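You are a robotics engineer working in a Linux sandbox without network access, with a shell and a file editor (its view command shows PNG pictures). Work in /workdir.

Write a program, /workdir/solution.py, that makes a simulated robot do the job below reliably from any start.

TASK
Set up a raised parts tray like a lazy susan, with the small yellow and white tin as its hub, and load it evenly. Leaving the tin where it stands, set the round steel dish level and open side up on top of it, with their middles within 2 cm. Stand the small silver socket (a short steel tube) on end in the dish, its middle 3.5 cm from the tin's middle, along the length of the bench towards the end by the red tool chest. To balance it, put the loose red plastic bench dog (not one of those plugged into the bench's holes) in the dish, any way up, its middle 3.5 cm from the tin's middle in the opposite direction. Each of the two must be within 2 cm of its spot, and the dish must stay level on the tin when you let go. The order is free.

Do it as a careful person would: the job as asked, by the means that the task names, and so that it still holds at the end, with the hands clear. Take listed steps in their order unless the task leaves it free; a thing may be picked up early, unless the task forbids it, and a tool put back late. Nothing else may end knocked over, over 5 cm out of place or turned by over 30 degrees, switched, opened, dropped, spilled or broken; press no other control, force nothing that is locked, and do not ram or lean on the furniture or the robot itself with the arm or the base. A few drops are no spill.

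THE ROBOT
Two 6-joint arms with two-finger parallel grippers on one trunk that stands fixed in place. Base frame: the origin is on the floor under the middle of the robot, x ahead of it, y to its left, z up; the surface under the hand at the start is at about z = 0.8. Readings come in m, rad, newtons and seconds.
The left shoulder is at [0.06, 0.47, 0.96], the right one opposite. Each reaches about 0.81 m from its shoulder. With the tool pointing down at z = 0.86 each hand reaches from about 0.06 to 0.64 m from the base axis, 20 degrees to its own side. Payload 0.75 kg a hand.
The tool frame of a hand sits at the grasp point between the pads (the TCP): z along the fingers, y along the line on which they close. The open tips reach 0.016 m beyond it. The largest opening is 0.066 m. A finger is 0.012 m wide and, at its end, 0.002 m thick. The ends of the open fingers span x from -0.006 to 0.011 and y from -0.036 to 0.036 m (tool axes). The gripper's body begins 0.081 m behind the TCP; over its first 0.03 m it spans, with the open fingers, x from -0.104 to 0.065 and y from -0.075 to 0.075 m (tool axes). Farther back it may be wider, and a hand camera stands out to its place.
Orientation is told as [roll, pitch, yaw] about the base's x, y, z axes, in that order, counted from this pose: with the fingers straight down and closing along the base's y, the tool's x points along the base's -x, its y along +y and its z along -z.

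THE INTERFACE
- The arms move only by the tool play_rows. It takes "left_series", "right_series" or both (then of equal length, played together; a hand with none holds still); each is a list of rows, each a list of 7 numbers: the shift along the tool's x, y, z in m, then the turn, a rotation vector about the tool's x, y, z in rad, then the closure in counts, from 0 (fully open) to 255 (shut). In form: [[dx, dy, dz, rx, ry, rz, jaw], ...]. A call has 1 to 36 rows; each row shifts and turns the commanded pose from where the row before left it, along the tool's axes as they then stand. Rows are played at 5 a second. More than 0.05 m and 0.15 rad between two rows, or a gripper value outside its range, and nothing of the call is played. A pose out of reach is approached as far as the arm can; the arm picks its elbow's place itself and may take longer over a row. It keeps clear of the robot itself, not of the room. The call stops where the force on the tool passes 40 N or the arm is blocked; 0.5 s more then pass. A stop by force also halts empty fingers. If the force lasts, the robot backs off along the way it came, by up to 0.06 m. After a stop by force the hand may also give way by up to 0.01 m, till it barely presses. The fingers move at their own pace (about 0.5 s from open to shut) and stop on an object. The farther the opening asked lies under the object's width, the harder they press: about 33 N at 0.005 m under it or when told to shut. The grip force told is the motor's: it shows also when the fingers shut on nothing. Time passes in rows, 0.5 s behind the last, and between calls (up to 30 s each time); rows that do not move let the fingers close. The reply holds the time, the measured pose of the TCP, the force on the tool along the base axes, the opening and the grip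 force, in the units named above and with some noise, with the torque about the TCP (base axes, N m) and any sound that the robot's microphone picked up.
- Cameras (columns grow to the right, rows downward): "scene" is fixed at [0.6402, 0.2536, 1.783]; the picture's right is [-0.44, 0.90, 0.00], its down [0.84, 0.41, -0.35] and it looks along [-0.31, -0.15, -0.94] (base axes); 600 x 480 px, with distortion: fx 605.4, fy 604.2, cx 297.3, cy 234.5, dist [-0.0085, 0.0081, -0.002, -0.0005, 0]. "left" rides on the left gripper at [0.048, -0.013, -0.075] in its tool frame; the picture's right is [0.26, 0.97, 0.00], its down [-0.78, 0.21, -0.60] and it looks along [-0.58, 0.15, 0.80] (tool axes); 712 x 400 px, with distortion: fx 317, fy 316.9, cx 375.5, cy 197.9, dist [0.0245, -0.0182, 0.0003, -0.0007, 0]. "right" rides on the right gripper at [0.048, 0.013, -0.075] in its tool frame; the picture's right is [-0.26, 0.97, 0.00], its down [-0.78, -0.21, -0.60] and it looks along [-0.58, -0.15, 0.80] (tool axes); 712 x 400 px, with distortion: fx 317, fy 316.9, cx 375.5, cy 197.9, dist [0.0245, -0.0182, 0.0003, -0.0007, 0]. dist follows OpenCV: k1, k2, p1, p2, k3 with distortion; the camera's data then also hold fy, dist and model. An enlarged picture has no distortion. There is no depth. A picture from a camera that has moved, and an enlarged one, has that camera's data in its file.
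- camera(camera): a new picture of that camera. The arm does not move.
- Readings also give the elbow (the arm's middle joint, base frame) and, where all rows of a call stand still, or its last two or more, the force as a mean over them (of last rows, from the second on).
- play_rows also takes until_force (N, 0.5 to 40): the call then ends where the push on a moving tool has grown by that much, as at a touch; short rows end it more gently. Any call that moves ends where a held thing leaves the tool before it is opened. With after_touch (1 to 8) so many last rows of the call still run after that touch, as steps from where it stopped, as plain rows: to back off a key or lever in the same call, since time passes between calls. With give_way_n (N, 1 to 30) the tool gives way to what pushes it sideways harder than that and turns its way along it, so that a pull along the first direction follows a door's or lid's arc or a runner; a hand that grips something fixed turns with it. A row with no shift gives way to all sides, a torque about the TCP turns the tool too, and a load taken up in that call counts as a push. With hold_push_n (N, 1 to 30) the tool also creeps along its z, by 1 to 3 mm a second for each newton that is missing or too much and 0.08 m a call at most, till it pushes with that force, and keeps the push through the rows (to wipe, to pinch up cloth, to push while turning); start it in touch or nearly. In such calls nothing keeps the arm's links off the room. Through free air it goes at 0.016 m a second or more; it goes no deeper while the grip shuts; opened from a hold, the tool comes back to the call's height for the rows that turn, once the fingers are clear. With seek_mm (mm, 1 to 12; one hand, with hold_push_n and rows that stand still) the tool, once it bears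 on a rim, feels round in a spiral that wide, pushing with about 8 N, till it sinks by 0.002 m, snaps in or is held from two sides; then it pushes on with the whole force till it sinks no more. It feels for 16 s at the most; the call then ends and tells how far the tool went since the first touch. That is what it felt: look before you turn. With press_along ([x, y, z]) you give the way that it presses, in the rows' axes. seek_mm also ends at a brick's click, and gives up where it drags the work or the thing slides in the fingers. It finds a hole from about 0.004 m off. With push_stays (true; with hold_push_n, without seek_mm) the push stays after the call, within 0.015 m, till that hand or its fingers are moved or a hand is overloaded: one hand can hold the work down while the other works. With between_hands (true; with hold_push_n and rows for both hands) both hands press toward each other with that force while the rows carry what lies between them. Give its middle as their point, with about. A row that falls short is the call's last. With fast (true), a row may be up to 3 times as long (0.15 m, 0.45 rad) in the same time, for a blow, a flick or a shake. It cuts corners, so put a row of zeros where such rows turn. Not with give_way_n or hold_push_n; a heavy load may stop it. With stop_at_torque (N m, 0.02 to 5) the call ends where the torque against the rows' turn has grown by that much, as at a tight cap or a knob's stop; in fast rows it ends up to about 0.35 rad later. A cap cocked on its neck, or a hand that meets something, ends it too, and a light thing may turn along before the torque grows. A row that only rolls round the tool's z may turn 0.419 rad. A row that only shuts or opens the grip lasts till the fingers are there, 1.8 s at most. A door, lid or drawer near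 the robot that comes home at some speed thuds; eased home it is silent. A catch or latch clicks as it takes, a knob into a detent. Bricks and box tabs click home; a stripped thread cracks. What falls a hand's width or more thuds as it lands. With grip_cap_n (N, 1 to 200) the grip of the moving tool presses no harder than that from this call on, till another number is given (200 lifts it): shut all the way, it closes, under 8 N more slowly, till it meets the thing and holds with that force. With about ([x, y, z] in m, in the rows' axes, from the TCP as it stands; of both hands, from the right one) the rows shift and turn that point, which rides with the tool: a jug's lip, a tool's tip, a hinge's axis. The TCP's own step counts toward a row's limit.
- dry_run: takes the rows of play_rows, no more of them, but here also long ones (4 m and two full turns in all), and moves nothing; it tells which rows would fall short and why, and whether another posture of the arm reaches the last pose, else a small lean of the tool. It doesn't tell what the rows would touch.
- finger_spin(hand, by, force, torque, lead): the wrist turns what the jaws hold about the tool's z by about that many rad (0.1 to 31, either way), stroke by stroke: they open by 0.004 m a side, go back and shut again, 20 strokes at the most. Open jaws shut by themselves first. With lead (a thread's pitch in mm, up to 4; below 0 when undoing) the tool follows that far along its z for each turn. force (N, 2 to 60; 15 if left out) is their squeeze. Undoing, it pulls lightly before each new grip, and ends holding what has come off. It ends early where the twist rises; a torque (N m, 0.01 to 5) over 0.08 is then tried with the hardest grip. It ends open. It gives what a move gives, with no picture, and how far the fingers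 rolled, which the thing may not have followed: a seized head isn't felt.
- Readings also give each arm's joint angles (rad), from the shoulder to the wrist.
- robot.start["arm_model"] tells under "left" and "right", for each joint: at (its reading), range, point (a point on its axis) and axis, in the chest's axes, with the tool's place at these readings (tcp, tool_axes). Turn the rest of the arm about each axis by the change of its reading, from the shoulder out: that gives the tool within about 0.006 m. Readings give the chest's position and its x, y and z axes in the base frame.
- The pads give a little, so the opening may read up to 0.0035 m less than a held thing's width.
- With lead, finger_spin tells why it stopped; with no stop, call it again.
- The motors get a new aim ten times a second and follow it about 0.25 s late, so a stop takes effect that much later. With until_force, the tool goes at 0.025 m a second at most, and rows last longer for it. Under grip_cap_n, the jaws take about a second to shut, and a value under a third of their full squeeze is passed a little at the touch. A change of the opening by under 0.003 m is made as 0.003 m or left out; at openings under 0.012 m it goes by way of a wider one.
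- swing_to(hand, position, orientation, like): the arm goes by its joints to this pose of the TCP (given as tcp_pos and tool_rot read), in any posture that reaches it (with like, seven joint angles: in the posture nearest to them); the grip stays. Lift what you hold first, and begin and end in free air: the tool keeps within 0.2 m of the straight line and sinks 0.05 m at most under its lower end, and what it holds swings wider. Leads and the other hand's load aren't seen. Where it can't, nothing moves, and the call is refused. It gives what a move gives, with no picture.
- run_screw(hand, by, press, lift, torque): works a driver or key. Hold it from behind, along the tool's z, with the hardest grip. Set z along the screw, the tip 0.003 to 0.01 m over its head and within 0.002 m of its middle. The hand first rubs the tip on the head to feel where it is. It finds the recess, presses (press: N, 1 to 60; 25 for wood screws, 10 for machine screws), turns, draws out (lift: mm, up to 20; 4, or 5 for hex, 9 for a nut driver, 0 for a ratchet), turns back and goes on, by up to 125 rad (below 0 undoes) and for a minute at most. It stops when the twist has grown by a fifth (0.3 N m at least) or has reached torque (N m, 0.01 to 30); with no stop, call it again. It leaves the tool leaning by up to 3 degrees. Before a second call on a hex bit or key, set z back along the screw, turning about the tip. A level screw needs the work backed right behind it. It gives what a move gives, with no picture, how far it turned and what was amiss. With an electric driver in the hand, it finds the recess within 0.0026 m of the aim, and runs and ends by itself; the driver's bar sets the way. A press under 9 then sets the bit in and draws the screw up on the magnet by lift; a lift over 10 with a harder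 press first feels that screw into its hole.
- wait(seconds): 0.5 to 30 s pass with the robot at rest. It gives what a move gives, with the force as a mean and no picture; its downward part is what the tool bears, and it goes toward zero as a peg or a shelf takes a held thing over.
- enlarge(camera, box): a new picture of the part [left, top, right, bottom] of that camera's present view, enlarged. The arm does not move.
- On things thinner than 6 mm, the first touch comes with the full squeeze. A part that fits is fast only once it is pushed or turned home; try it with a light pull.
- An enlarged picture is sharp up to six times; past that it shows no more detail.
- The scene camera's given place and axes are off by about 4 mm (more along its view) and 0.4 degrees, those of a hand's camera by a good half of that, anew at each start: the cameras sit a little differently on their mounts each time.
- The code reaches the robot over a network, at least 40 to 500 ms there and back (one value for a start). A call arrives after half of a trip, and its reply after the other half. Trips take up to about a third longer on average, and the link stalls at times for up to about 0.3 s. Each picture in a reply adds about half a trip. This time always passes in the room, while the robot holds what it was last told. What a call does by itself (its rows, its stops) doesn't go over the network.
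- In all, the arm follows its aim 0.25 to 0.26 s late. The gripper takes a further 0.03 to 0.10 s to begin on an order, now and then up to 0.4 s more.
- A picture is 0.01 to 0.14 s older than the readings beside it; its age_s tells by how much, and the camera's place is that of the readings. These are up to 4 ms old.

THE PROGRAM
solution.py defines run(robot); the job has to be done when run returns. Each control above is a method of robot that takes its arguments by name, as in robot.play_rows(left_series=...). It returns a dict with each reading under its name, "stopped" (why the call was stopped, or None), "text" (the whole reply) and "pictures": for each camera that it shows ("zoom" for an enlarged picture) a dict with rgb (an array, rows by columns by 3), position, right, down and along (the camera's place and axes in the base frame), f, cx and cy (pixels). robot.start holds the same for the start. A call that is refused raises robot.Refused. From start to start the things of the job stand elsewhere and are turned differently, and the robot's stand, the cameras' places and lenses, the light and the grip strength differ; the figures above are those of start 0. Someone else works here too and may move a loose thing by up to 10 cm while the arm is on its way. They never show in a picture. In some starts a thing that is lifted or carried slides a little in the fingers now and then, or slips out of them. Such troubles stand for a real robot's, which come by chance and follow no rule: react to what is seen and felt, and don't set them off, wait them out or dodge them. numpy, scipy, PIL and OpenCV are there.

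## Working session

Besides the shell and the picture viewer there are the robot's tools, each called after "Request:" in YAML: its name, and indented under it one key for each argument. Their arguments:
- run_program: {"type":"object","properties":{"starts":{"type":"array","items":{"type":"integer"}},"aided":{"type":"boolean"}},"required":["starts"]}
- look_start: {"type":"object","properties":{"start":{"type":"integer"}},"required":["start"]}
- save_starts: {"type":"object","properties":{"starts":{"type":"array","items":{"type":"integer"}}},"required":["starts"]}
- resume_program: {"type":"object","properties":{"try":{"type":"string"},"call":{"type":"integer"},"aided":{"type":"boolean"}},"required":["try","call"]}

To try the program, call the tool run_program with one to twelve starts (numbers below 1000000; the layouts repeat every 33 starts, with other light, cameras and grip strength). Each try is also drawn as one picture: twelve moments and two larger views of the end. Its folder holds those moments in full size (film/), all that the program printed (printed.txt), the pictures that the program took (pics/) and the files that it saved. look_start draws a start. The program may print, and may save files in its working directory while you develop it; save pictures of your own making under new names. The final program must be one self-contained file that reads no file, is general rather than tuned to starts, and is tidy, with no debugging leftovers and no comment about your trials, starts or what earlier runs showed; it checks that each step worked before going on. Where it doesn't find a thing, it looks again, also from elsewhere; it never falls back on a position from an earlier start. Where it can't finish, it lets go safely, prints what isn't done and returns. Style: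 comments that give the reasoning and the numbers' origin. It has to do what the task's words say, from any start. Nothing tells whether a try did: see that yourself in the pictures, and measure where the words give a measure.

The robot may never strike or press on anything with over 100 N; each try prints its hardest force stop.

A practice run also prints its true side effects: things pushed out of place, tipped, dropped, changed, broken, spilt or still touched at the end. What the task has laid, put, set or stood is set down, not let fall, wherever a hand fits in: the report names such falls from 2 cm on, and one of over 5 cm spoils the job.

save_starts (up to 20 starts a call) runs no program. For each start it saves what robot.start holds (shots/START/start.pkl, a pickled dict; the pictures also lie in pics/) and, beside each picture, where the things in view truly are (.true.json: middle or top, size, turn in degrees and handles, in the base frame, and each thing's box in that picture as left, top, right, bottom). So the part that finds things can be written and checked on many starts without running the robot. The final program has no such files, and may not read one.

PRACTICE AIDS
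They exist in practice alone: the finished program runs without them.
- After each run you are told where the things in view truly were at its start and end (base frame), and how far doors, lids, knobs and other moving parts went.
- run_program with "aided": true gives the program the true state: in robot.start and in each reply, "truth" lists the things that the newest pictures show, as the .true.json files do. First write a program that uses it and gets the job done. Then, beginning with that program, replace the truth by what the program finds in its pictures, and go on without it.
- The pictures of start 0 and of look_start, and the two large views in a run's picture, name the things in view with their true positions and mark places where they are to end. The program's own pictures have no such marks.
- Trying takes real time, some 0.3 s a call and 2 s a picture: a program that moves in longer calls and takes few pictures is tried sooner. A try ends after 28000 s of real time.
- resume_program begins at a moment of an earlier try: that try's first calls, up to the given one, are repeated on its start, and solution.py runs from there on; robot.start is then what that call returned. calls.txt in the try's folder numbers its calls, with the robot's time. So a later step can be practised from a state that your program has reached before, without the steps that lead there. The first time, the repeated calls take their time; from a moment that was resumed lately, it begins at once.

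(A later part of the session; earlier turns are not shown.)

```bash
cd /workdir && cat src/1_geometry.py src/2_vision.py
```

```text
"""Set the steel dish on the tin, then load it with the bench dog and the socket.

The program works in rounds: survey the bench, pick the next thing that is not
at its spot, plan a grasp and a set-down that are in reach and clear of
everything else, and carry them out. Every round begins with a new survey, so a
thing that was moved, has slipped or stands badly is simply dealt with again.

The arms' readings are off by several degrees and millimetres. The wood of the
bench top corrects them: the scene camera maps its grain, and each picture of a
hand camera is matched to that map. All places below are in the map's frame,
which is the base frame as the scene camera gives it. Units are m and rad.
"""
import copy
import functools
import itertools
from dataclasses import dataclass, field, replace

import cv2
import numpy as np
from scipy.optimize import approx_fprime, least_squares
from scipy.spatial.transform import Rotation

BENCH = 0.80                         # height of the bench top
BOARD = 0.27                         # width of its front board, from the edge to the vice's gap
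UP = np.array([0.0, 0.0, 1.0])
FINGERS_DOWN = np.diag([-1.0, 1.0, -1.0])    # the tool's axes at roll = pitch = yaw = 0

# The task's measures.
SPOT_RADIUS = 0.035
TOLERANCE = 0.02

# Sizes of the things, measured in close-up pictures.
TIN_RADIUS, TIN_HEIGHT = 0.037, 0.072
STICKER_RADIUS, STICKER_HEIGHT = 0.011, 0.069     # the yellow dot on the tin's lid
LABEL_HEIGHT = 0.0075                             # where its label begins, with a yellow band
DISH_RADIUS, DISH_HEIGHT = 0.075, 0.042
FLOOR_RADIUS, FLOOR_HEIGHT = 0.063, 0.014         # the dish's floor lies on a thick foot
BEAD, SHEET = 0.0018, 0.002                       # the radius of its rolled rim; its wall's thickness
WALL_SLOPE = np.arctan2(DISH_RADIUS - BEAD - FLOOR_RADIUS, DISH_HEIGHT - FLOOR_HEIGHT)
SOCKET_RADIUS, SOCKET_HEIGHT, BORE_RADIUS = 0.009, 0.028, 0.0069
HEAD = np.array([0.044, 0.027, 0.016])            # the dog is this block on a round peg
PEG_RADIUS, DOG_HEIGHT = 0.0095, 0.041
HEAD_MIDDLE = UP * (DOG_HEIGHT - HEAD[2]) / 2

# The gripper, from the robot's description.
WIDEST = 0.066
PINCH = np.array([0.003, 0, 0.011])  # the fingers toe in, so they hold here, 5 mm behind their tips
PLAY = 0.024                         # the fingers open this much wider than the thing
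WRIST = 0.2                          # from the wrist's middle to the TCP (arm model)


class Setback(Exception):
    """A step did not work out; the next round starts again from a survey."""


def turn(vector):
    """Rotation matrices of rotation vectors."""
    return Rotation.from_rotvec(vector).as_matrix()


def turn_vector(matrix):
    return Rotation.from_matrix(matrix).as_rotvec()


def unit(vector):
    return vector / (np.linalg.norm(vector, axis=-1, keepdims=True) + 1e-12)


def apart(a, b):
    """Horizontal distance."""
    return np.linalg.norm((np.asarray(a) - b)[..., :2], axis=-1)


def ramp(value, low, high):
    return np.clip((value - low) / (high - low), 0, 1)


def blur(image, sigma):
    return cv2.GaussianBlur(image, (0, 0), sigma)


def attitude(yaw, tilt=0.0, roll=0.0):
    """Tool axes: fingers down, tilted forward about the closing line, rolled sideways, yawed."""
    return turn(yaw * UP) @ turn([roll, 0, 0]) @ turn([0, -tilt, 0]) @ FINGERS_DOWN


@dataclass
class Pose:
    """A place, and three axes as the columns of a matrix."""
    place: np.ndarray
    axes: np.ndarray = field(default_factory=lambda: np.eye(3))

    def to_world(self, points):
        return self.place + np.asarray(points) @ self.axes.T

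    def to_local(self, points):
        return (np.asarray(points) - self.place) @ self.axes

    def carry(self, local):
        """Where a pose given in this frame lies in the world."""
        return replace(local, place=self.to_world(local.place), axes=self.axes @ local.axes)

    def relative(self, pose):
        """A world pose as seen from this frame."""
        return replace(pose, place=self.to_local(pose.place), axes=self.axes.T @ pose.axes)

    def inverse(self):
        return Pose(-self.place @ self.axes, self.axes.T)

    def shifted(self, shift):
        return replace(self, place=self.place + shift)

    def backed(self, distance):
        return self.shifted(-distance * self.axes[:, 2])

    def angle_to(self, other):
        return np.linalg.norm(turn_vector(self.axes.T @ other.axes))


def stacked(poses):
    return np.array([pose.place for pose in poses]), np.array([pose.axes for pose in poses])


def placed(points, places, axes):
    """Local points at each of many poses."""
    return places[:, None] + points @ axes.transpose(0, 2, 1)


def ring(radius, height, count=24):
    """A closed circle about the z axis, anticlockwise from above."""
    angle = np.linspace(0, 2 * np.pi, count + 1)
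    return np.stack([radius * np.cos(angle), radius * np.sin(angle), np.full(count + 1, height)], -1)


def block(half_x, half_y, low, high):
    return np.array([[x, y, z] for x in (-half_x, half_x) for y in (-half_y, half_y) for z in (low, high)])


def rod(radius, low, high, count=12):
    return np.vstack([ring(radius, low, count), ring(radius, high, count)])


# Each thing as convex parts about its middle, with its own z along its axis.
# The dog's head has rounded corners, hence two blocks that each fall short by 2 mm.
PARTS = {
    "tin": [rod(TIN_RADIUS, -TIN_HEIGHT / 2, TIN_HEIGHT / 2)],
    "dish": [np.vstack([ring(DISH_RADIUS, DISH_HEIGHT / 2), ring(FLOOR_RADIUS, -DISH_HEIGHT / 2)])],
    "socket": [rod(SOCKET_RADIUS, -SOCKET_HEIGHT / 2, SOCKET_HEIGHT / 2)],
    "dog": [np.vstack([block(HEAD[0] / 2 - x, HEAD[1] / 2 - y, DOG_HEIGHT / 2 - HEAD[2], DOG_HEIGHT / 2)
                       for x, y in ((0, 0.002), (0.002, 0))]),
            rod(PEG_RADIUS, -DOG_HEIGHT / 2, DOG_HEIGHT / 2 - HEAD[2])],
}

# How each thing can rest, as a turn from upright. The dog: on its peg, on its head, on a
# long side, on a short side, or leaning on a short side's edge and the peg's end.
RESTS = {
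    "tin": [[0, 0, 0]],
    "dish": [[0, 0, 0]],
    "socket": [[0, 0, 0], [np.pi / 2, 0, 0]],
    "dog": [[0, 0, 0], [np.pi, 0, 0], [np.pi / 2, 0, 0], [0, np.pi / 2, 0],
            [0, np.pi / 2 - np.arctan2(HEAD[0] / 2 - PEG_RADIUS, DOG_HEIGHT - HEAD[2]), 0]],
}

# For each thing: the fit that an unrelated pattern can reach, and the fit of a plain view of the thing.
# In the dish the socket has no wood round it to stand out from, so both are lower there.
FITS = {"dish": (0.4, 0.6), "tin": (0.35, 0.5), "dog": (0.65, 0.8),
        "socket": (0.65, 0.87), "socket in the dish": (0.48, 0.68)}


def rod_distance(points, radius, low, high):
    radial = np.hypot(points[..., 0], points[..., 1]) - radius
    axial = np.abs(points[..., 2] - (low + high) / 2) - (high - low) / 2
    return np.hypot(np.maximum(radial, 0), np.maximum(axial, 0)) + np.minimum(np.maximum(radial, axial), 0)


@dataclass
class Thing(Pose):
    """One of the four things at a pose (of its middle), and how well a picture bore that out."""
    name: str = ""
    fit: float = 0.0

    @classmethod
    def resting(cls, name, where, support, rest=(0, 0, 0), yaw=0.0):
        return cls(np.array([where[0], where[1], 0.0]), turn(yaw * UP) @ turn(rest), name).set_on(support)

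    def set_on(self, support):
        return self.shifted(UP * (support - self.foot))

    @property
    def points(self):
        return self.to_world(np.vstack(PARTS[self.name]))

    @property
    def foot(self):
        return self.points[:, 2].min()

    @property
    def top(self):
        return self.points[:, 2].max()

    @property
    def radius(self):
        """As seen from above."""
        return apart(self.points, self.place).max()

    @property
    def is_raised(self):
        """Whether it stands on the tin or in the dish."""
        return self.foot > BENCH + 0.005

    @property
    def lean(self):
        """Angle between the thing's axis and the vertical, either way up."""
        return np.arccos(min(1.0, abs(self.axes[2, 2])))

    @property
    def certainty(self):
        """The fit on the scale of FITS, from 0 to 1."""
        low, high = FITS["socket in the dish" if self.name == "socket" and self.is_raised else self.name]
        return (self.fit - low) / (high - low)

    def distance(self, points):
        """From the thing's surface to each point; below zero inside."""
        local = self.to_local(points)
        if self.name == "tin":
            return rod_distance(local, TIN_RADIUS, -TIN_HEIGHT / 2, TIN_HEIGHT / 2)
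        if self.name == "socket":
            return rod_distance(local, SOCKET_RADIUS, -SOCKET_HEIGHT / 2, SOCKET_HEIGHT / 2)
        if self.name == "dog":
            over = np.abs(local - HEAD_MIDDLE) - HEAD / 2
            head = np.linalg.norm(np.maximum(over, 0), axis=-1) + np.minimum(over.max(-1), 0)
            return np.minimum(head, rod_distance(local, PEG_RADIUS, -DOG_HEIGHT / 2, HEAD_MIDDLE[2]))
        # The dish: its foot, and its wall as a thin cone from the floor's edge to the rim.
        floor = FLOOR_HEIGHT - DISH_HEIGHT / 2
        wall = np.array([DISH_RADIUS - BEAD - FLOOR_RADIUS, DISH_HEIGHT - FLOOR_HEIGHT])
        section = np.stack([np.hypot(local[..., 0], local[..., 1]) - FLOOR_RADIUS, local[..., 2] - floor], -1)
        nearest = np.clip(section @ wall / (wall @ wall), 0, 1)[..., None] * wall
        return np.minimum(np.linalg.norm(section - nearest, axis=-1) - 0.001,
                          rod_distance(local, FLOOR_RADIUS, -DISH_HEIGHT / 2, floor))


# A finger's sections, measured in side views: place along the tool's z, half width,
# and how far its inner and outer faces lie beyond half the opening.
FINGER = np.array([[0.016, 0.005, 0.000, 0.002], [0.008, 0.008, 0.000, 0.005], [0.000, 0.010, 0.001, 0.009],
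                   [-0.010, 0.013, 0.002, 0.013], [-0.020, 0.016, 0.002, 0.017], [-0.030, 0.019, 0.003, 0.022],
                   [-0.042, 0.026, 0.004, 0.025], [-0.055, 0.029, 0.005, 0.025]])


def finger_points(opening, side):
    return np.array([[PINCH[0] + x * half, side * (opening / 2 + face), z] for z, half, inner, outer in FINGER
                     for x in (-1, 0, 1) for face in (inner, outer)])


def fingertip_outline(opening, side):
    """A fingertip's silhouette as its own hand's camera sees it (fitted to that camera's pictures)."""
    corners = np.array([[12.2, 15.1, -8.4], [8.2, 0.4, 16.0], [-1.9, 0.3, 16.0], [-10.9, 2.9, -8.4]]) / 1000
    line = np.vstack([np.linspace(a, b, 16, endpoint=False) for a, b in zip(corners, corners[1:])])
    return (line + [0, opening / 2, 0]) * [1, side, 1]


def sheet_points(xs, ys, z):
    return np.array([[x, y, z] for x in xs for y in ys])


# The faces of the hand's body that look towards the fingertips, from the same side views.
BODY = np.vstack([
    sheet_points((-0.02, 0, 0.02), np.linspace(-0.078, 0.078, 11), -0.067),       # finger rail
    sheet_points((-0.038, 0.032), np.linspace(-0.078, 0.078, 7), -0.088),         # its back plate
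    sheet_points((0.04, 0.054, 0.065), (-0.024, -0.008, 0.008, 0.024), -0.072),   # camera
    sheet_points((-0.117, -0.1), (-0.027, 0, 0.027), -0.097),                     # bracket opposite it
    sheet_points((-0.08, -0.06), (-0.027, 0, 0.027), -0.108),
    ring(0.04, -0.14, 8), ring(0.045, -WRIST, 8)])                                # wrist


def hand_points(opening):
    return np.vstack([finger_points(opening, 1), finger_points(opening, -1), BODY])


def finger_hulls(opening, side):
    """Two convex bodies that cover a finger in its own hand's pictures: its blade and its holder."""
    blade = [[PINCH[0] + x * half, inner, z] for z, half, inner, _ in FINGER for x in (-1, 1)] + [[0.0165, 0.031, -0.035]]
    holder = [[x, y, z] for x in (-0.03, 0.022) for y in (0.008, 0.036) for z in (-0.04, -0.06)]
    return [(np.array(part) + [0, opening / 2, 0]) * [1, side, 1] for part in (blade, holder)]
class View:
    """A picture, the pose of its camera (right, down, along), and maps made from it."""

    def __init__(self, picture):
        self.rgb = np.asarray(picture["rgb"], np.float32)
        self.height, self.width = self.rgb.shape[:2]
        u, _, vt = np.linalg.svd(np.array([picture[k] for k in ("right", "down", "along")], float).T)
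        self.pose = Pose(np.array(picture["position"], float), u @ vt)
        self.focal = np.array([picture["f"], picture.get("fy", picture["f"])], float)
        self.centre = np.array([picture["cx"], picture["cy"]], float)
        self.dist = np.array(picture.get("dist", np.zeros(5)), float)
        self.clear = np.ones((self.height, self.width), np.float32)     # 0 where a finger is in the way
        self._edges = {}

        # Colour ratios hold in sun and shade alike. Warmth is 0.5 to 0.8 for wood and the dog, and near 0
        # for steel. Hue is about 0.8 for the sticker's yellow and 0.35 to 0.65 for wood, by the camera's
        # colour cast; the dog's red has under half the wood's hue.
        r, g, b = cv2.split(blur(self.rgb, 1.0))
        self.warmth = warmth = (r - b) / (r + 6)
        hue = (g - b) / (np.maximum(r - b, 0) + 3)
        wood_hue = float(np.median(np.r_[hue[(warmth > 0.45) & (hue > 0.3)], np.full(5000, 0.5)]))
        self.grey = ramp(warmth, 0.42, 0.2)
        self.red = ramp(warmth, 0.25, 0.4) * ramp(hue / wood_hue, 0.72, 0.48)
        self.redness = (r - g) / (r + g + 12)
        self.yellow = ramp(warmth, 0.08, 0.16) * ramp(hue, 0.55, 0.7)
        self.wood = (1 - self.grey) * (1 - self.red)

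    def seen_from(self, pose):
        other = copy.copy(self)
        other.pose = pose
        return other

    def project(self, points):
        local = self.pose.to_local(points)
        depth = np.maximum(local[..., 2], 1e-3)
        x, y = local[..., 0] / depth, local[..., 1] / depth
        if self.dist.any():
            k1, k2, p1, p2, k3 = self.dist
            r2 = np.minimum(x * x + y * y, 2.5)      # the lens model only holds inside the picture
            gain = 1 + r2 * (k1 + r2 * (k2 + r2 * k3))
            x, y = (x * gain + 2 * p1 * x * y + p2 * (r2 + 2 * x * x),
                    y * gain + p1 * (r2 + 2 * y * y) + 2 * p2 * x * y)
        return np.stack([x, y], -1) * self.focal + self.centre

    def on_level(self, pixels, height):
        """Where the rays through these pixels meet a level plane."""
        pixels = np.asarray(pixels, float)
        flat = cv2.undistortPoints(((pixels - self.centre) / self.focal).reshape(-1, 1, 2), np.eye(3), self.dist)
        rays = np.concatenate([flat.reshape(pixels.shape), np.ones(pixels.shape[:-1] + (1,))], -1) @ self.pose.axes.T
        return self.pose.place + rays * (height - self.pose.place[2]) / np.minimum(rays[..., 2:], -1e-3)

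    def pixels_per_metre(self, place):
        return self.focal[0] / max(self.pose.to_local(place)[2], 0.03)

    def sample(self, image, points):
        """The image's values at a 2-D array of world points; 0 outside the picture."""
< truncated lines 340-441 >
...w, places, axes, sigma):
    """The silhouette's overlap with red (intersection over union), and the drop in redness along its edge.

    The dog's mirror image in the dish is red too, but blurred and dimmer. So only red of
    over half the greatest strength counts against a silhouette that leaves it out.
    """
    scale = min(1.0, 2.0 / sigma)
    size = int(view.pixels_per_metre(places[0]) * 0.09 * scale) + 1
    corner = view.project(places[0]) - size / 2 / scale
    window = np.array([[scale, 0, -corner[0] * scale], [0, scale, -corner[1] * scale]])
    clear, red, redness, rgb = (cv2.warpAffine(image, window, (size, size))
                                for image in (view.clear, view.red * view.clear, view.redness, view.rgb))
    strength = red * (rgb[..., 0] - rgb[..., 1])
    strong = red * ramp(strength / (np.percentile(strength, 96) + 1), 0.4, 0.7)
    # Summed over an area, a field's divergence is its flow through that area's edge.
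    slope = np.array(np.gradient(blur(redness, 1.2)))
    flow = -slope * clear / (np.hypot(*slope) + 0.02)
    maps = np.dstack([red, clear - strong, np.gradient(flow[0], axis=0) + np.gradient(flow[1], axis=1)]).astype(np.float32)
    parts = [((view.project(placed(part, places, axes)) - corner) * scale * 16).astype(np.int32)
             for part in PARTS["dog"]]
    rates, strong_area = [], strong.sum()
    for outlines in zip(*parts):
        mask = np.zeros((size, size), np.uint8)
        for outline in outlines:
            cv2.fillConvexPoly(mask, cv2.convexHull(outline), 1, shift=4)
        common, rest, edge = np.array(cv2.mean(maps, mask)[:3]) * cv2.countNonZero(mask)
        union = strong_area + rest + 1
        rates.append(0.6 * common / union + 0.6 * edge / (4 * np.sqrt(union)))
    return np.array(rates)


RATE = {"dish": rate_dish, "tin": rate_tin, "socket": rate_socket, "dog": rate_dog}


def search(rate, spread, rounds, count):
    """Maximise rate(samples, fineness) around zero by the cross-entropy method.

    The fineness runs from 0 to 1 over the rounds, so that a coarse look leads into a sharp one.
    """
    random = np.random.default_rng(0)
    free = np.flatnonzero(spread)
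    best, shape = np.zeros(len(spread)), np.eye(len(free))
    for fineness in np.minimum(1, np.linspace(0, 1.4, rounds)):
        steps = random.multivariate_normal(np.zeros(len(free)), shape, count)
        steps[0] = 0
        samples = np.tile(best, (count, 1))
        samples[:, free] += steps * spread[free]
        rates = rate(samples, fineness)
        order = np.argsort(-rates)
        best = samples[order[0]]
        elite = steps[order[:count // 8]] - steps[order[0]]
        shape = 0.8 * elite.T @ elite / len(elite) + 0.08 * shape
    return best, float(rates[order[0]])


def refine(thing, views, shift, twist=(0, 0, 0), pivot=None, rounds=9, rate=None):
    """Fit a thing to pictures. shift and twist: how far it may be off along and about the pivot's axes."""
    pivot, rate = pivot or Pose(thing.place), rate or RATE[thing.name]

    def poses(samples):
        turns = turn(samples[:, 3:] @ pivot.axes.T)
        return pivot.to_world(samples[:, :3]) + turns @ (thing.place - pivot.place), turns @ thing.axes

    def mean_rate(samples, fineness):
        coarse = np.clip(max(shift) / 3, 0.0008, 0.003 if thing.name != "socket" else 0.0012)
        detail = coarse ** (1 - fineness) * 0.0004 ** fineness
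        return np.mean([rate(view, *poses(samples), detail * view.pixels_per_metre(thing.place)) for view in views], 0)

    best, fit = search(mean_rate, np.array([*shift, *twist], float), rounds, 100 if thing.name == "dog" else 400)
    places, axes = poses(best[None])
    return replace(thing, place=places[0], axes=axes[0], fit=fit)


def refine_resting(thing, views, doubt):
    """Fit a thing that may have shifted and turned a little on its support, but not tipped."""
    return refine(thing, views, (doubt, doubt, 0), (0, 0, 0.08 if thing.name == "dog" or thing.lean > 0.5 else 0))


def fit_resting(name, views, near, support, doubt):
    """The best of a thing's ways to rest on a level support, within about doubt of the sight line to near."""
    pixel = views[0].project(near)
    tries = []
    for rest in RESTS[name]:
        round_about_vertical = name != "dog" and not any(rest)
        yaws = [0.0] if round_about_vertical else np.arange(12) * np.pi / 6
        guesses = [Thing.resting(name, near, support, rest, yaw) for yaw in yaws]
        place = views[0].on_level(pixel, guesses[0].place[2])
        twist = (0, 0, 0 if round_about_vertical else 0.25)
        if len(guesses) > 1:
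            rates = RATE[name](views[0], np.tile(place, (len(yaws), 1)), np.array([g.axes for g in guesses]),
                               0.0012 * views[0].pixels_per_metre(place))
            guesses = [guesses[i] for i in np.argsort(-rates)[:2]] if name == "dog" else guesses[:6]
        tries += [refine(replace(guess, place=place), views, (doubt, doubt, 0), twist) for guess in guesses]
    best = max(tries, key=lambda thing: thing.fit)
    return right_way_round(best, views[0]) if name == "socket" and best.lean > 0.5 else best


def right_way_round(socket, view):
    """A lying socket with its own z towards its hexagon. A groove 4 mm off its middle marks the other end."""
    axis = socket.axes[:, 2]
    arc = socket.place + SOCKET_RADIUS * turn(np.outer(np.linspace(-1, 1, 9), axis)) @ UP
    (ahead, behind), _ = view.support(np.array([arc + 0.004 * axis, arc - 0.004 * axis]), 1)
    return socket if behind > ahead else replace(socket, axes=socket.axes * [1, -1, -1])


# Where things are looked for: the part of the bench that an arm can reach, in 2 mm cells.
CELL = 0.002
SEARCH_X, SEARCH_Y = np.arange(0.2, 0.76, CELL), np.arange(-0.76, 0.76, CELL)
LOAD_HEIGHT = 0.02                   # of the middle of what shows of the socket or the dog, however they rest


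def level_grid(xs, ys, height):
    return np.dstack([*np.meshgrid(xs, ys, indexing="ij"), np.full((len(xs), len(ys)), height)])


def ring_mean(image, inner, outer):
    """The mean over a ring about each cell."""
    offsets = np.arange(-int(outer / CELL), int(outer / CELL) + 1) * CELL
    radius = np.hypot(*np.meshgrid(offsets, offsets))
    kernel = ((radius >= inner) & (radius <= outer)).astype(np.float32)
    return cv2.filter2D(image, -1, kernel / kernel.sum(), borderType=cv2.BORDER_CONSTANT)


def colours(views, grid):
    """Grey, red, yellow and pallor as these views show them on a grid, and where they show it at all."""
    maps = sum(np.array([view.sample(image * view.clear, grid)
                         for image in (view.grey, view.red, view.yellow, 1 - view.warmth, 1)]) for view in views)
    return maps / np.maximum(maps[-1], 0.5)


def sightings(name, views):
    """The likeliest places of a thing in wide views, by its colour and size, best first."""
    height = {"dish": DISH_HEIGHT, "tin": STICKER_HEIGHT}.get(name, LOAD_HEIGHT)
    grid = level_grid(SEARCH_X, SEARCH_Y, BENCH + height)
    grey, red, yellow, pallor, shown = colours(views, grid)
    wood = (shown - grey) * (1 - red)
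    if name == "dish":
        likely = ring_mean(grey, 0, 0.07) * ring_mean(grey, 0.062, 0.072) * ring_mean(wood, 0.078, 0.088)
    elif name == "tin":
        likely = ring_mean(grey, 0.015, 0.034) ** 2 * ring_mean(wood, 0.04, 0.06) * (0.3 + ring_mean(yellow, 0, 0.008))
    elif name == "socket":
        # It mirrors the wood and may be far from grey, but it is always paler than the wood round it.
        around = ring_mean(wood, 0.014, 0.022)
        contrast = ring_mean(pallor, 0, 0.008) * around / (ring_mean(pallor * wood, 0.014, 0.022) + 0.01)
        likely = ramp(contrast, 1.1, 1.7) * around ** 2
    else:
        likely = ring_mean(red, 0, 0.022) * (0.3 + ring_mean(1 - red, 0.035, 0.045)) * (0.5 + ring_mean(wood, 0.03, 0.05))
    within_reach = ramp(grid[..., 0], 0.8, 0.55)
    return peaks(likely * within_reach, grid, 20, 0.025 if name == "socket" else 0.045)


def sockets_in(dish, view, count):
    """The likeliest places of the socket on the dish's floor, where only its outline tells it."""
    offsets = np.arange(-FLOOR_RADIUS, FLOOR_RADIUS, 0.0015)
    grid = level_grid(dish.place[0] + offsets, dish.place[1] + offsets, dish.foot + FLOOR_HEIGHT + 0.012).reshape(-1, 3)
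    grid = grid[apart(grid, dish.place) < FLOOR_RADIUS - 0.005]
    turns = [np.eye(3)] + [turn(yaw * UP) @ turn(RESTS["socket"][1]) for yaw in np.arange(8) * np.pi / 8]
    likely = np.max([rate_socket(view, grid, np.tile(axes, (len(grid), 1, 1)), 0.001 * view.pixels_per_metre(dish.place))
                     for axes in turns], 0)
    return peaks(likely, grid, count, 0.015)


def peaks(likely, grid, count, spacing):
    found = []
    while len(found) < count and likely.max() > 0.03:
        found.append(grid[np.unravel_index(likely.argmax(), likely.shape)])
        likely[apart(grid, found[-1]) < spacing] = 0
    return found


class GrainMap:
    """The bench top's grain and scratches as seen from straight above."""

    STEP = 0.0005                    # about one pixel of a hand camera over the bench
    CORNER = np.array([0.15, -0.9])
    SHAPE = (1600, 3600)
    PATCH = 24                       # half the side of a matched patch, in cells

    def __init__(self):
        self.grain = np.zeros(self.SHAPE, np.float32)
        self.known = np.zeros(self.SHAPE, bool)
        self.front = None                # the x of the bench's edge

    def flatten(self, view, low, high):
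        """A view's grain between two corner cells, freed of the light; and where it is wood."""
        grid = level_grid(*(self.CORNER[k] + self.STEP * np.arange(low[k], high[k]) for k in (0, 1)), BENCH)
        wood = view.sample(view.wood * view.clear * (view.rgb[..., 0] > 14), grid)
        wood = cv2.erode((blur(wood, 1.5) > 0.5).astype(np.float32), np.ones((7, 7), np.uint8))
        light = np.log(view.sample(view.rgb, grid) @ np.float32([0.3, 0.6, 0.1]) + 4)
        grain = (blur(light, 1) - blur(light * wood, 3) / (blur(wood, 3) + 1e-4)) * wood
        # Long streaks would match anywhere along the bench, so most of them is taken out.
        grain = (grain - 0.7 * cv2.GaussianBlur(grain, (0, 0), sigmaX=10, sigmaY=0.01)) * wood
        return grain / np.sqrt(blur(grain * grain, 5) / (blur(wood, 5) + 1e-3) + 1e-5), wood > 0, grid

    def cell(self, place):
        return np.clip(((np.asarray(place)[..., :2] - self.CORNER) / self.STEP).astype(int), 0, self.SHAPE)

    def is_wood(self, places):
        return self.known[tuple(np.moveaxis(self.cell(places), -1, 0))]

    def add(self, view):
        cells = self.cell(view.on_level([[x, y] for x in (0, view.width) for y in (0, view.height)], BENCH))
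        low, high = cells.min(0), cells.max(0)
        if (high - low).min() > 20:
            grain, wood, _ = self.flatten(view, low, high)
            window = np.s_[low[0]:high[0], low[1]:high[1]]
            np.copyto(self.grain[window], grain, where=wood & ~self.known[window])
            self.known[window] |= wood
            length = self.known.sum(1)           # the edge is the first long line of wood; stray specks are short
            self.front = self.CORNER[0] + self.STEP * np.argmax(length > 0.25 * length.max())

    def fall_risk(self, places, heights):
        """Roughly the chance that a thing which drops from these heights leaves the bench.

        It is taken to bounce and roll by about half the height, towards the edge or the vice's gap.
        """
        inside, roll = np.clip(places[..., 0] - self.front, 0, BOARD), 0.6 * np.maximum(heights, 0.01)
        return (np.exp(-inside / roll) + np.exp((inside - BOARD) / roll)) / 2

    def matches(self, view, reach):
        """Pairs of places: where the view puts a patch of wood, and where the map has it."""
        ahead = view.pose.place + 0.12 * unit(view.pose.axes[:, 2] * [1, 1, 0])
        low = np.clip(self.cell(ahead) - 400, 0, np.array(self.SHAPE) - 800)
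        grain, wood, grid = self.flatten(view, low, low + 800)
        half, wide = self.PATCH, self.PATCH + reach
        seen, mapped = [], []
        for i in range(half, 800 - half, half):
            for j in range(half, 800 - half, half):
                a, b = low + (i, j)
                patch = np.s_[i - half:i + half, j - half:j + half]
                if (wood[patch].mean() < 0.7 or not (wide <= a <= self.SHAPE[0] - wide and wide <= b <= self.SHAPE[1] - wide)
                        or self.known[a - half:a + half, b - half:b + half].mean() < 0.3):
                    continue
                match = cv2.matchTemplate(self.grain[a - wide:a + wide, b - wide:b + wide], grain[patch], cv2.TM_CCORR)
                _, peak, _, (x, y) = cv2.minMaxLoc(match)
                if 0 < x < 2 * reach and 0 < y < 2 * reach and peak > 0.2 * np.sum(grain[patch] ** 2):
                    # A parabola through the peak and its neighbours gives the fraction of a cell.
                    before, after = match[[y - 1, y], [x, x - 1]], match[[y + 1, y], [x, x + 1]]
                    offset = np.array([y, x]) - reach + 0.5 * (before - after) / (before + after - 2 * peak - 1e-6)
                    seen.append(grid[i, j])
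                    mapped.append(grid[i, j, :2] + offset * self.STEP)
        return np.reshape(seen, (-1, 3)), np.reshape(mapped, (-1, 2))

    def locate(self, view, trust):
        """The pose of a hand's camera that lines its picture up with the map, or None.

        trust: how far the view's own pose may be off (rad, m). It settles what a small patch of wood leaves open.
        """
        def pose_at(x):
            return Pose(view.pose.place + x[3:], turn(x[:3]) @ view.pose.axes)

        def misses(x, rays, mapped):
            pose = pose_at(x)
            rays = rays @ pose.axes.T
            return (pose.place + rays * (BENCH - pose.place[2]) / rays[:, 2:])[:, :2] - mapped

        def cost(x, rays, mapped):
            return np.r_[misses(x, rays, mapped).ravel() / self.STEP, x / np.repeat(trust, 3)]

        x = np.zeros(6)
        for reach in (int(2 * (trust[1] + 0.15 * trust[0]) / self.STEP) + 10, 12, 5):
            seen, mapped = self.matches(view.seen_from(pose_at(x)), reach)
            if len(seen) >= 12 and reach > 12:
                _, agree = cv2.estimateAffine2D(np.float32(seen[:, :2]), np.float32(mapped),
                                                ransacReprojThreshold=0.002, maxIters=5000)
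                seen, mapped = seen[agree.ravel() > 0], mapped[agree.ravel() > 0]
            if len(seen) < 8:
                return None
            rays = pose_at(x).to_local(seen)
            x = least_squares(cost, x, args=(rays, mapped), loss="cauchy").x
        # By chance about one patch in ten would land this near; a true match has nearly all of them.
        good = np.linalg.norm(misses(x, rays, mapped), axis=1) < 0.0006
        return pose_at(x) if good.sum() >= 20 and good.mean() > 0.6 else None
```

```bash
cd /workdir && cat src/3_arm.py src/4_plan.py
```

```text
class Hand:
    """One arm: its geometry, its moves, and its camera.

    Its six angles are the azimuth, the upper arm's lean from the vertical, the elbow's bend,
    the forearm's roll, the wrist's pitch and the tool's spin. Angles are those that the
    motors read; poses are true ones, in the map's frame.
    """

    # The arm's errors are an offset of each joint and a shift of the map against the base.
    # How large they may be at first, and how much they may change from look to look:
    FIRST_DOUBT = np.array([20, 15, 15, 50, 30, 50, 10, 10, 4]) / 1000
    DRIFT = np.array([2, 2, 2, 5, 5, 5, 0.5, 0.5, 0.5]) / 1000

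    def __init__(self, robot, side, grain):
        self.robot, self.side, self.grain = robot, side, grain
        points = np.array(robot.start["arm_model"][side]["point"]) + robot.start["chest position"]
        self.shoulder = points[1]
        self.upper, self.fore = np.linalg.norm(points[[3, 5]] - points[[1, 3]], axis=1)
        self.errors, self.doubt = np.zeros(9), np.diag(self.FIRST_DOUBT ** 2)
        self.located = False             # whether the last look was matched to the map
        self.sag = np.zeros(6)           # what the joints trail beyond the usual, as under a load
        self.jaw = 0
        self.held = None                 # the thing in the fingers, in the tool's frame
        self.failures = []               # grasps that did not work out
        self.take(robot.start)
        self.aim = self.forward(self.joints)         # the commanded pose

        # The camera sits some 2 mm off its given place; the fingertips in its picture tell how.
        view = View(robot.start["pictures"][side])
        view.pose = self.forward(self.joints).relative(view.pose)
        tips = [fingertip_outline(self.opening, finger) for finger in (1, -1)]
        shift, fit = search(lambda shifts, fineness: np.mean(
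            [view.support(tip + shifts[:, None], 4 ** (1 - fineness))[0] for tip in tips], 0), np.full(3, 0.003), 12, 600)
        self.mount = view.pose.shifted(-shift * (fit > 0.45))

    def take(self, reply):
        axes = Rotation.from_euler("xyz", reply[self.side + "_tool_rot"]).as_matrix() @ FINGERS_DOWN
        self.joints = self.inverse([Pose(np.array(reply[self.side + "_tcp_pos"], float), axes)])[0]
        self.motors = reply[self.side + "_joint angles"]
        self.opening = reply[self.side + "_width"]
        self.squeeze = reply[self.side + "_finger_force"]

    def forward(self, angles):
        """The tool's pose for a flawless arm."""
        upper, fore = Rotation.from_euler("ZY", [angles[:2], [angles[0], angles[1] + angles[2]]]).as_matrix()
        axes = fore @ Rotation.from_euler("ZYZ", angles[3:]).as_matrix()
        return Pose(self.shoulder + self.upper * upper[:, 2] + self.fore * fore[:, 2] + WRIST * axes[:, 2], axes)

    def inverse(self, poses, shift=0):
        """A flawless arm's angles for each pose; its elbow is straight for those out of reach."""
        places, axes = stacked(poses)
        wrist = places - shift - WRIST * axes[:, :, 2] - self.shoulder
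        azimuth = np.arctan2(wrist[:, 1], wrist[:, 0])
        bend = np.arccos(np.clip((np.sum(wrist ** 2, 1) - self.upper ** 2 - self.fore ** 2)
                                 / (2 * self.upper * self.fore), -1, 1))
        lean = (np.arctan2(apart(wrist, 0), wrist[:, 2])
                - np.arctan2(self.fore * np.sin(bend), self.upper + self.fore * np.cos(bend)))
        forearm = Rotation.from_euler("ZY", np.stack([azimuth, lean + bend], -1))
        return np.column_stack([azimuth, lean, bend, (forearm.inv() * Rotation.from_matrix(axes)).as_euler("ZYZ")])

    def pose_with(self, errors):
        return self.forward(self.joints + errors[:6]).shifted(errors[6:])

    @property
    def pose(self):
        return self.pose_with(self.errors)

    def angles(self, poses):
        return self.inverse(poses, self.errors[6:]) - self.errors[:6]

    def strain(self, poses):
        """For each pose: 0 in an easy posture, rising to 1 at the edge of what the arm can do.

        The edges are the joints' ranges; a straight wrist, near which the arm sticks; and an elbow
        bent by under 0.45 rad, where its friction alone reads as the 40 N that stop a move.
        """
        _, lean, bend, roll, pitch, spin = self.angles(poses).T
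        return np.max([0 * lean, (lean - 1.2) / 0.2, (0.9 - bend) / 0.45, (bend - 2.5) / 0.3, (np.abs(roll) - 0.9) / 0.8,
                       (0.6 - pitch) / 0.35, (pitch - 1.9) / 0.25, (np.abs(spin) - 2.2) / 0.7], 0)

    def play(self, rows):
        """Play rows; a stop by force, a blocked arm or a lost load ends the step."""
        for first in range(0, len(rows), 36):
            reply = self.robot.play_rows(**{self.side + "_series": rows[first:first + 36]})
            self.take(reply)
            if reply["stopped"]:
                self.aim = self.forward(self.joints)
                raise Setback(f"the {self.side} arm was stopped: {reply['stopped']}")

    def swing(self, goal):
        """Go to a pose in free air. Unlike rows, this sets the commanded pose outright."""
        self.aim, self.sag = self.forward(self.angles([goal])[0]), np.zeros(6)
        self.take(self.robot.swing_to(
            hand=self.side, position=self.aim.place.tolist(), like=list(self.motors),
            orientation=Rotation.from_matrix(self.aim.axes @ FINGERS_DOWN).as_euler("xyz").tolist()))

    def dead_band(self, angles):
        """The middle and half width of the range of command minus reading in which each joint stays put.

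        Measured by moving each joint to and fro; the shoulder's weight and friction grow with the reach.
        """
        reach = self.upper * np.sin(angles[1]) + self.fore * np.sin(angles[1] + angles[2])
        return (np.array([0, 6 - 65 * reach, -8, 0, 0, 0]) / 1000 + self.sag,
                np.array([2.5, 4 + 37 * reach, 10, 4, 6, 3]) / 1000)

    def rows_to(self, angles, seconds=0.0):
        """Rows that take the command to these angles, each within the limits of 0.05 m and 0.15 rad."""
        goal = self.forward(angles)
        shift, twist = self.aim.to_local(goal.place), turn_vector(self.aim.axes.T @ goal.axes)
        count = int(max(5 * seconds, np.linalg.norm(shift) / 0.048, np.linalg.norm(twist) / 0.145)) + 1
        self.aim = goal
        return [[*(shift @ turn(twist * k / count) / count).tolist(), *(twist / count).tolist(), self.jaw]
                for k in range(count)]

    def follow(self, poses, speed, learn=0.6):
        """Go through poses at about this speed, with each joint's command ahead by its dead band."""
        now, rows = self.joints, []
        lead = self.inverse([self.aim])[0] - now
        for angles in self.angles(poses):
            middle, half = self.dead_band(angles)
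            way = np.sign(angles - now) * (np.abs(angles - now) > 0.002)      # the encoders' step is 1.5 mrad
            lead = np.where(way, middle + way * half, np.clip(lead, middle - half, middle + half))
            rows = rows or self.rows_to(now + lead)          # take up the slack first, so that all joints start together
            before, now = now, np.where(way, angles, now)
            rows += self.rows_to(now + lead, np.linalg.norm(self.forward(now).place - self.forward(before).place) / speed)
        self.play(rows)
        self.sag = np.clip(self.sag + learn * np.abs(way) * (now - self.joints), -0.03, 0.03)

    def move(self, goal, speed):
        """A short straight move, made good until it is within 2.5 mm; each move scatters by about 1 mm."""
        for _ in range(3):
            self.follow([goal], speed)
            if np.linalg.norm(self.pose.place - goal.place) < 0.0025:
                return

    def set_openings(self, *openings):
        """Put the fingers at these openings, one a row; the opening is linear in the counts.

        First the command goes to the middle of each dead band. At the band's edge a joint creeps
        on by half a millimetre a second, and a hand that presses down would drop as it opens.
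        """
        self.sag = np.zeros(6)
        rows = self.rows_to(self.joints + self.dead_band(self.joints)[0])
        for opening in openings:
            self.jaw = int(np.clip(np.rint(255 * (1 - opening / WIDEST)), 0, 255))
            rows.append([0, 0, 0, 0, 0, 0, self.jaw])
        self.play(rows)

    def grip(self, width):
        """Close in 4 mm steps, so that the first finger to touch slides the thing over and does not tip it.

        The last 13 mm go in one step: small steps there leave a thin wall in a weak grip.
        """
        self.set_openings(*np.arange(self.opening - 0.004, max(width - 0.002, 0.013), -0.004), 0)

    def let_go(self):
        self.held = None
        self.set_openings(*self.opening + np.linspace(PLAY / 4, PLAY, 4))

    @property
    def grips(self):
        """Whether the fingers squeeze something; the thinnest thing, the dish's wall, reads 2 mm."""
        return self.jaw == 255 and self.opening > 0.001

    def look(self):
        """A picture; where its wood matches the map, it also corrects the arm's pose."""
        view = View(self.robot.camera(camera=self.side)["pictures"][self.side])
        view.pose = self.mount
        for finger in (1, -1):
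            for hull in finger_hulls(self.opening, finger):
                view.hide(hull)
        view.pose = self.pose.carry(self.mount)
        # The pose is known to a degree or so once the arm was located, and to 6 degrees before.
        camera = self.grain.locate(view, (0.02, 0.004)) if self.located else None
        for spin in (0, -0.06, 0.06, -0.12, 0.12):
            if camera is None:
                guess = self.pose.carry(Pose(np.zeros(3), turn(spin * UP))).carry(self.mount)
                camera = self.grain.locate(view.seen_from(guess), (0.06, 0.02))
        self.located = camera is not None
        if self.located:
            view.pose = camera
            self.correct(camera.carry(self.mount.inverse()))
        return view

    def correct(self, true):
        """Share a measured pose out among the arm's errors (a step of a Kalman filter)."""
        def misses(errors):
            pose = self.pose_with(errors)
            return np.r_[pose.place - true.place, WRIST * turn_vector(pose.axes @ true.axes.T)]

        self.doubt = self.doubt + np.diag(self.DRIFT ** 2)
        for _ in range(3):
            slopes = approx_fprime(self.errors, misses, 1e-6)
            gain = self.doubt @ slopes.T @ np.linalg.inv(slopes @ self.doubt @ slopes.T + 1e-8 * np.eye(6))
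            self.errors = self.errors - gain @ misses(self.errors)
        self.doubt -= gain @ slopes @ self.doubt
YAWS = np.arange(24) * np.pi / 12
SWERVES = np.arange(-7, 8) * 0.015   # sideways from the straight way; the widest takes a load round the tin
HOVER = 0.09                         # an approach begins this far back from the grasp
# A carried thing stays low, but so far over all else that it may slide in the fingers and still pass.
CLEARANCE = {"dish": 0.045, "socket": 0.025, "dog": 0.025}
PLATFORM_FRONT, PLATFORM_TOP = 0.22, 0.85       # the slab that carries the arms
LAYING = 30                          # the cost of laying the socket down; any way to stand it costs less


@dataclass
class Grasp:
    tool: Pose
    width: float                     # of the thing between the fingers
    play: float = PLAY

    @property
    def opening(self):
        return min(WIDEST, self.width + self.play)


def holds(load):
    """Where a load has two faces for the fingers: the point midway, the level line through both, and their distance."""
    axis = load.axes[:, 2]
    across = turn(np.outer(YAWS[:12], UP))[:, 0] if load.lean < 0.5 else [unit(np.cross(UP, axis))]
    if load.name == "socket":
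        found = [(load.place, line, 2 * SOCKET_RADIUS) for line in across] + [(load.place, axis, SOCKET_HEIGHT)]
    else:
        # The peg is taken 9 mm from its end, which keeps the fingers' edges off the head.
        head, peg = load.to_world([HEAD_MIDDLE, UP * (0.009 - DOG_HEIGHT / 2)])
        found = [(head, load.axes[:, 0], HEAD[0]), (head, load.axes[:, 1], HEAD[1]), (load.place, axis, DOG_HEIGHT)]
        found += [(peg, line, 2 * PEG_RADIUS) for line in across if axis[2] < 0.1]
    return [(middle, line, width) for middle, line, width in found if abs(line[2]) < 0.25]


def grasps(thing):
    """Ways to pinch a thing, at all turns that suit its shape and at several tilts.

    They are deep, so that a thing which slides a little is still held. But the tips, 5 mm beyond
    the pinch and 10 mm wide, stay 5 mm over the surface below, or 3 mm for a thing that lies low.
    """
    if thing.name == "dish":
        # Across the wall and along its slope.
        wall = np.array([0, FLOOR_RADIUS + SHEET / 2 + 0.01 * np.tan(WALL_SLOPE), FLOOR_HEIGHT + 0.01 - DISH_HEIGHT / 2])
        pinches = [thing.carry(Pose(turn(yaw * UP) @ (wall * [1, side, 1]), attitude(yaw, tilt, -side * WALL_SLOPE)))
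                   for yaw in YAWS for side in (1, -1) for tilt in np.radians([-15, 0, 15, 30])]
        return [Grasp(pinch.carry(Pose(-PINCH)), SHEET) for pinch in pinches]
    options = []
    for middle, line, width in holds(thing):
        shut, height = hand_points(width), middle[2] - thing.foot
        for half, tilt in itertools.product((-np.pi / 2, np.pi / 2), np.radians([-45, -30, -15, 0, 10, 20, 28, 36, 45, 52])):
            depth = min(0.008, height - (0.01 if height > 0.012 else 0.008 + 0.0025 * abs(tilt)))
            tool = Pose(middle, attitude(np.arctan2(line[1], line[0]) + half, tilt)).carry(Pose(depth * UP - PINCH))
            if thing.distance(tool.to_world(shut)).min() > -0.001:       # nothing wider is between the fingers
                options += [Grasp(tool, width), Grasp(tool, width, PLAY / 2)]
    return options


def ways_up(held):
    """A held thing's own directions that may point up once it is set down."""
    if held.name == "dish":
        return [UP]
    if held.name == "socket":
        return [UP, unit(-held.axes[2] * [1, 1, 0])]         # standing, or lying with the hand above it
    return [turn(half * UP) @ turn(rest).T @ UP for rest in RESTS["dog"] for half in (0, np.pi)]


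def set_downs(held, spot):
    """Tool poses that put a held thing on a spot, a point on the surface below its middle."""
    tools = []
    for up in {tuple(np.round(up, 6) + 0) for up in ways_up(held)}:
        now = FINGERS_DOWN @ held.axes @ up
        if now[2] > np.cos(np.radians(55)):
            level = turn(unit(np.cross(now, UP)) * np.arccos(min(1.0, now[2]))) @ FINGERS_DOWN
            thing = Pose(np.zeros(3), level).carry(held)
            offset = thing.place * [1, 1, 0] + thing.foot * UP
            tools += [Pose(spot - yawed @ offset, yawed @ level) for yawed in turn(np.outer(YAWS, UP))]
    return tools


def nearest_set_down(held, spot, tool):
    return min(set_downs(held, spot), key=tool.angle_to, default=tool)


def gaps(points, things):
    """From each point to the nearest of the bench, the robot's platform and these things."""
    platform = np.maximum(points[..., 0] - PLATFORM_FRONT, points[..., 2] - PLATFORM_TOP)
    return np.min([points[..., 2] - BENCH, platform] + [thing.distance(points) for thing in things], 0)


def pose_costs(hand, tools, opening, things):
    """How awkward it is to work at each pose; infinite if out of reach or without room.

    The costs are in rough units of risk: 1 for the edge of the arm's reach, for a tilt of
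    40 degrees, or for a part of the hand that all but touches something.
    """
    strain = np.max([hand.strain([change(tool) for tool in tools]) for change in (
        lambda tool: tool, lambda tool: tool.shifted(0.03 * UP), lambda tool: tool.backed(HOVER))], 0)
    costs = np.full(len(tools), np.inf)
    able = np.flatnonzero(strain < 1)
    if len(able):
        places, axes = stacked([tools[i] for i in able])
        points = hand_points(opening)
        room = np.min([gaps(placed(points - back * UP, places, axes), things) for back in (0, 0.015, 0.04)], 0)
        # The hand's body needs 8 mm more than the fingers do, and keeps 45 mm over the bench
        # where it can: the tools that lie about there are lower than that.
        room[:, -len(BODY):] -= 0.008
        low = ramp(placed(BODY, places, axes)[..., 2].min(1), BENCH + 0.045, BENCH + 0.015)
        tight = np.sum(ramp(room[:, points[:, 2] <= 0], 0.016, 0.002) ** 2, 1) / 12      # the tips are meant to be near
        tilt = np.arccos(np.clip(-axes[:, 2, 2], -1, 1))
        costs[able] = np.where(room.min(1) > 0.001, strain[able] ** 2 + (tilt / 0.7) ** 2 + tight + low, np.inf)
    return costs


def straight_way(hand, start, end):
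    """Poses from start to end, some 2 cm apart.

    The wrist goes straight, which keeps it within reach. The tool's slant changes
    evenly and apart from its yaw, so that a carried thing stays upright.
    """
    ends = []
    for pose, angles in zip((start, end), hand.angles([start, end])):
        _, _, z, w = Rotation.from_matrix(pose.axes @ FINGERS_DOWN).as_quat()
        yaw, near = 2 * np.arctan2(z, w), angles[0] - angles[5]
        yaw = near + (yaw - near + np.pi) % (2 * np.pi) - np.pi          # the way round that the spin allows
        ends.append(np.r_[pose.backed(WRIST).place, yaw, turn_vector(turn(-yaw * UP) @ pose.axes @ FINGERS_DOWN)])
    change = np.abs(ends[1] - ends[0])
    count = int(max(np.linalg.norm(change[:3]) / 0.02, change[3:].sum() / 0.12)) + 2
    return [Pose(x[:3], turn(x[3] * UP) @ turn(x[4:]) @ FINGERS_DOWN).backed(-WRIST) for x in np.linspace(*ends, count)]


def raised(way, points, margins, things, start):
    """The way lifted so that these points of the tool keep their margins over the bench, the platform and things.

    A point that starts within its margin of a thing's side may stay low, as long as it draws away.
    """
    cloud, first = placed(points, *stacked(way)), start.to_world(points)
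    tops = np.where(cloud[..., 0] < PLATFORM_FRONT + margins, PLATFORM_TOP, BENCH)
    for thing in things:
        beside = np.abs(apart(first, thing.place) - thing.radius) - 0.001 + 0.25 * apart(cloud, first)
        tops = np.maximum(tops, thing.top * (apart(cloud, thing.place) < thing.radius + np.minimum(beside, margins)))
    heights = stacked(way)[0][:, 2]
    needed = heights + np.maximum(tops + margins - cloud[..., 2], 0).max(1)
    # Rise a step early and sink a step late, and by no more than 3 cm a step.
    steps = np.abs(np.arange(len(way)) - np.arange(len(way))[:, None])
    lifts = np.max(needed - 0.03 * np.maximum(steps - 1, 0), 1) - heights
    return [pose.shifted(lift * UP) for pose, lift in zip(way, lifts)]


def carrying_cost(hand, way, held, things):
    """The risk of a carry, in the units of pose_costs.

    Every stretch counts by its length and by what a slip there would do: 10 cm cost 0.15 close over
    the board's middle, and 1.3 at the height of the raised dish. A pose at the edge of reach costs 1.2.
    """
    places = placed(held.place[None], *stacked(way))[:, 0]
    risk = hand.grain.fall_risk(places, placed(held.points, *stacked(way))[..., 2].min(1) - BENCH)
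    for thing in things:
        if thing.name == "dish":
            risk[apart(places, thing.place) < FLOOR_RADIUS] *= 0.2           # it would mostly catch the thing
    lengths = np.linalg.norm(np.diff(places, axis=0), axis=1)
    return lengths @ (1.5 + 60 * (risk[1:] + risk[:-1]) / 2) + 30 * np.sum(np.maximum(hand.strain(way) - 0.8, 0) ** 2)


def route(hand, start, end, held, opening, things, swerves=SWERVES):
    """Poses from start to end that rise no more than needed to clear things.

    A carried thing may slip out anywhere, and should then stay on the bench. So it keeps low,
    and swerves from the straight way to go round things and to stay off the edges.
    """
    way, points = straight_way(hand, start, end), hand_points(opening)
    if not held:                         # 3 cm from everything, as the hand cuts corners at speed
        return raised(way, points, 0.03, things, start) + [end]
    # Fingers that hold a thing have to stay lower than that.
    load = held.to_world(skin(held.name))
    margins = np.repeat([0.015, 0.025, CLEARANCE[held.name]], [len(points) - len(BODY), len(BODY), len(load)])
    carried = [pose.carry(held) for pose in way]
    places, feet = stacked(carried)[0], np.array([thing.foot for thing in carried])
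    sinks = np.r_[0, feet[1:-1] - feet[[0, -1]].min(), 0]            # down to the lower end's level
    leeway = np.minimum(apart(places, places[0]), apart(places, places[-1]))     # a swerve begins and ends at 45 degrees
    aside = unit(np.cross(UP, places[-1] - places[0]))
    ways = [[pose.shifted(shift * aside - sink * UP) for pose, shift, sink in zip(way, np.clip(swerve, -leeway, leeway), sinks)]
            for swerve in swerves]
    return min((raised(way, np.vstack([points, load]), margins, things, start) + [end] for way in ways),
               key=lambda way: carrying_cost(hand, [start] + way, held, things))


def skin(name):
    """Points all over a thing, no more than 15 mm or so apart."""
    parts = [np.reshape(part, (2, -1, 3)) for part in PARTS[name]]
    return np.vstack([np.linspace(*part, 4).reshape(-1, 3) for part in parts])


def best_set_down(hand, start, held, spot, things, width, limit=np.inf):
    """The cheapest tool pose that stands a held thing on a spot, and its cost; (None, inf) if none is under limit."""
    tools = set_downs(held, spot)
    if tools:
        places, axes = stacked(tools)
        turning = np.abs(hand.angles(tools) - hand.angles([start]))[:, 3:].sum(1)
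        costs = pose_costs(hand, tools, min(WIDEST, width + PLAY), things) + 0.05 * turning
        # Just before it lands, the thing itself must have 3 mm of room.
        costs[gaps(placed(held.to_world(skin(held.name)), places + 0.006 * UP, axes), things).min(1) < 0.003] = np.inf
        if held.name == "socket":
            # A fallen socket is stood up by a hand that comes from its hexagon's side. Where none can, it is first
            # laid on the bench with that end 0.7 rad off the way to the shoulder: straight on, the wrist would be too.
            hexagon = (axes @ held.axes)[:, :, 2]
            off = np.arccos(np.clip(hexagon @ unit((hand.shoulder - spot) * [1, 1, 0]), -1, 1))
            laying = np.inf if spot[2] > BENCH else LAYING + 3 * np.abs(off - 0.7)
            costs += np.where(hexagon[:, 2] > 0.5, 0, laying)
        for i in np.argsort(costs)[:3]:
            above = tools[i].shifted(CLEARANCE[held.name] * UP)
            if costs[i] < limit and hand.strain(route(hand, start, above, held, width, things, [0])).max() < 1.1:
                return tools[i], costs[i]
    return None, np.inf


def grasp_costs(hand, thing, things):
    """A hand's feasible grasps on a thing, as (cost, grasp), cheapest first."""
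    options = grasps(thing)
    # Only for tight places: half the play, a lying dog by its peg, far from its weight, or the socket by its open ends.
    costs = np.array([1.0 * (grasp.play < PLAY) + thing.lean * (grasp.width == 2 * PEG_RADIUS)
                      + 3 * (grasp.width == SOCKET_HEIGHT) for grasp in options])
    for opening in {grasp.opening for grasp in options}:
        alike = [i for i, grasp in enumerate(options) if grasp.opening == opening]
        costs[alike] += pose_costs(hand, [options[i].tool for i in alike], opening, things + [thing]) + 10 * opening
    costs += 0.05 * np.abs(hand.angles([grasp.tool for grasp in options]) - hand.joints)[:, 3:].sum(1)
    for failure in hand.failures:        # what did not work is tried differently the next time
        if np.linalg.norm(failure.tool.place - thing.place) < 0.08:
            costs += [0.5 * ramp(failure.tool.angle_to(grasp.tool), 0.8, 0) for grasp in options]
    return [(costs[i], options[i]) for i in np.argsort(costs) if costs[i] < np.inf]


@dataclass
class Plan:
    hand: Hand
    thing: Thing
    grasp: Grasp
    spot: np.ndarray
    release: Pose                    # the tool's pose as it lets go there
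    cost: float

    @property
    def result(self):
        return self.release.carry(self.grasp.tool.relative(self.thing))


def best_plan(hands, thing, spot, things):
    """The cheapest way for one of these hands to take a thing to a spot, or None."""
    best = None
    for hand in hands:
        for cost, grasp in grasp_costs(hand, thing, things)[:60]:
            limit = (best.cost if best else np.inf) - cost
            if limit > 0:
                held = grasp.tool.relative(thing)
                tool, more = best_set_down(hand, grasp.tool.shifted(0.02 * UP), held, spot, things, grasp.width, limit)
                if tool:
                    best = Plan(hand, thing, grasp, spot, tool, cost + more)
    if best:                             # the carry is slow to work out, so it is only added for the best grasp
        start, held = best.grasp.tool.shifted(0.02 * UP), best.grasp.tool.relative(thing)
        way = route(best.hand, start, best.release.shifted(CLEARANCE[thing.name] * UP), held, best.grasp.width, things)
        best.cost += carrying_cost(best.hand, [start] + way, held, things)
    return best
```

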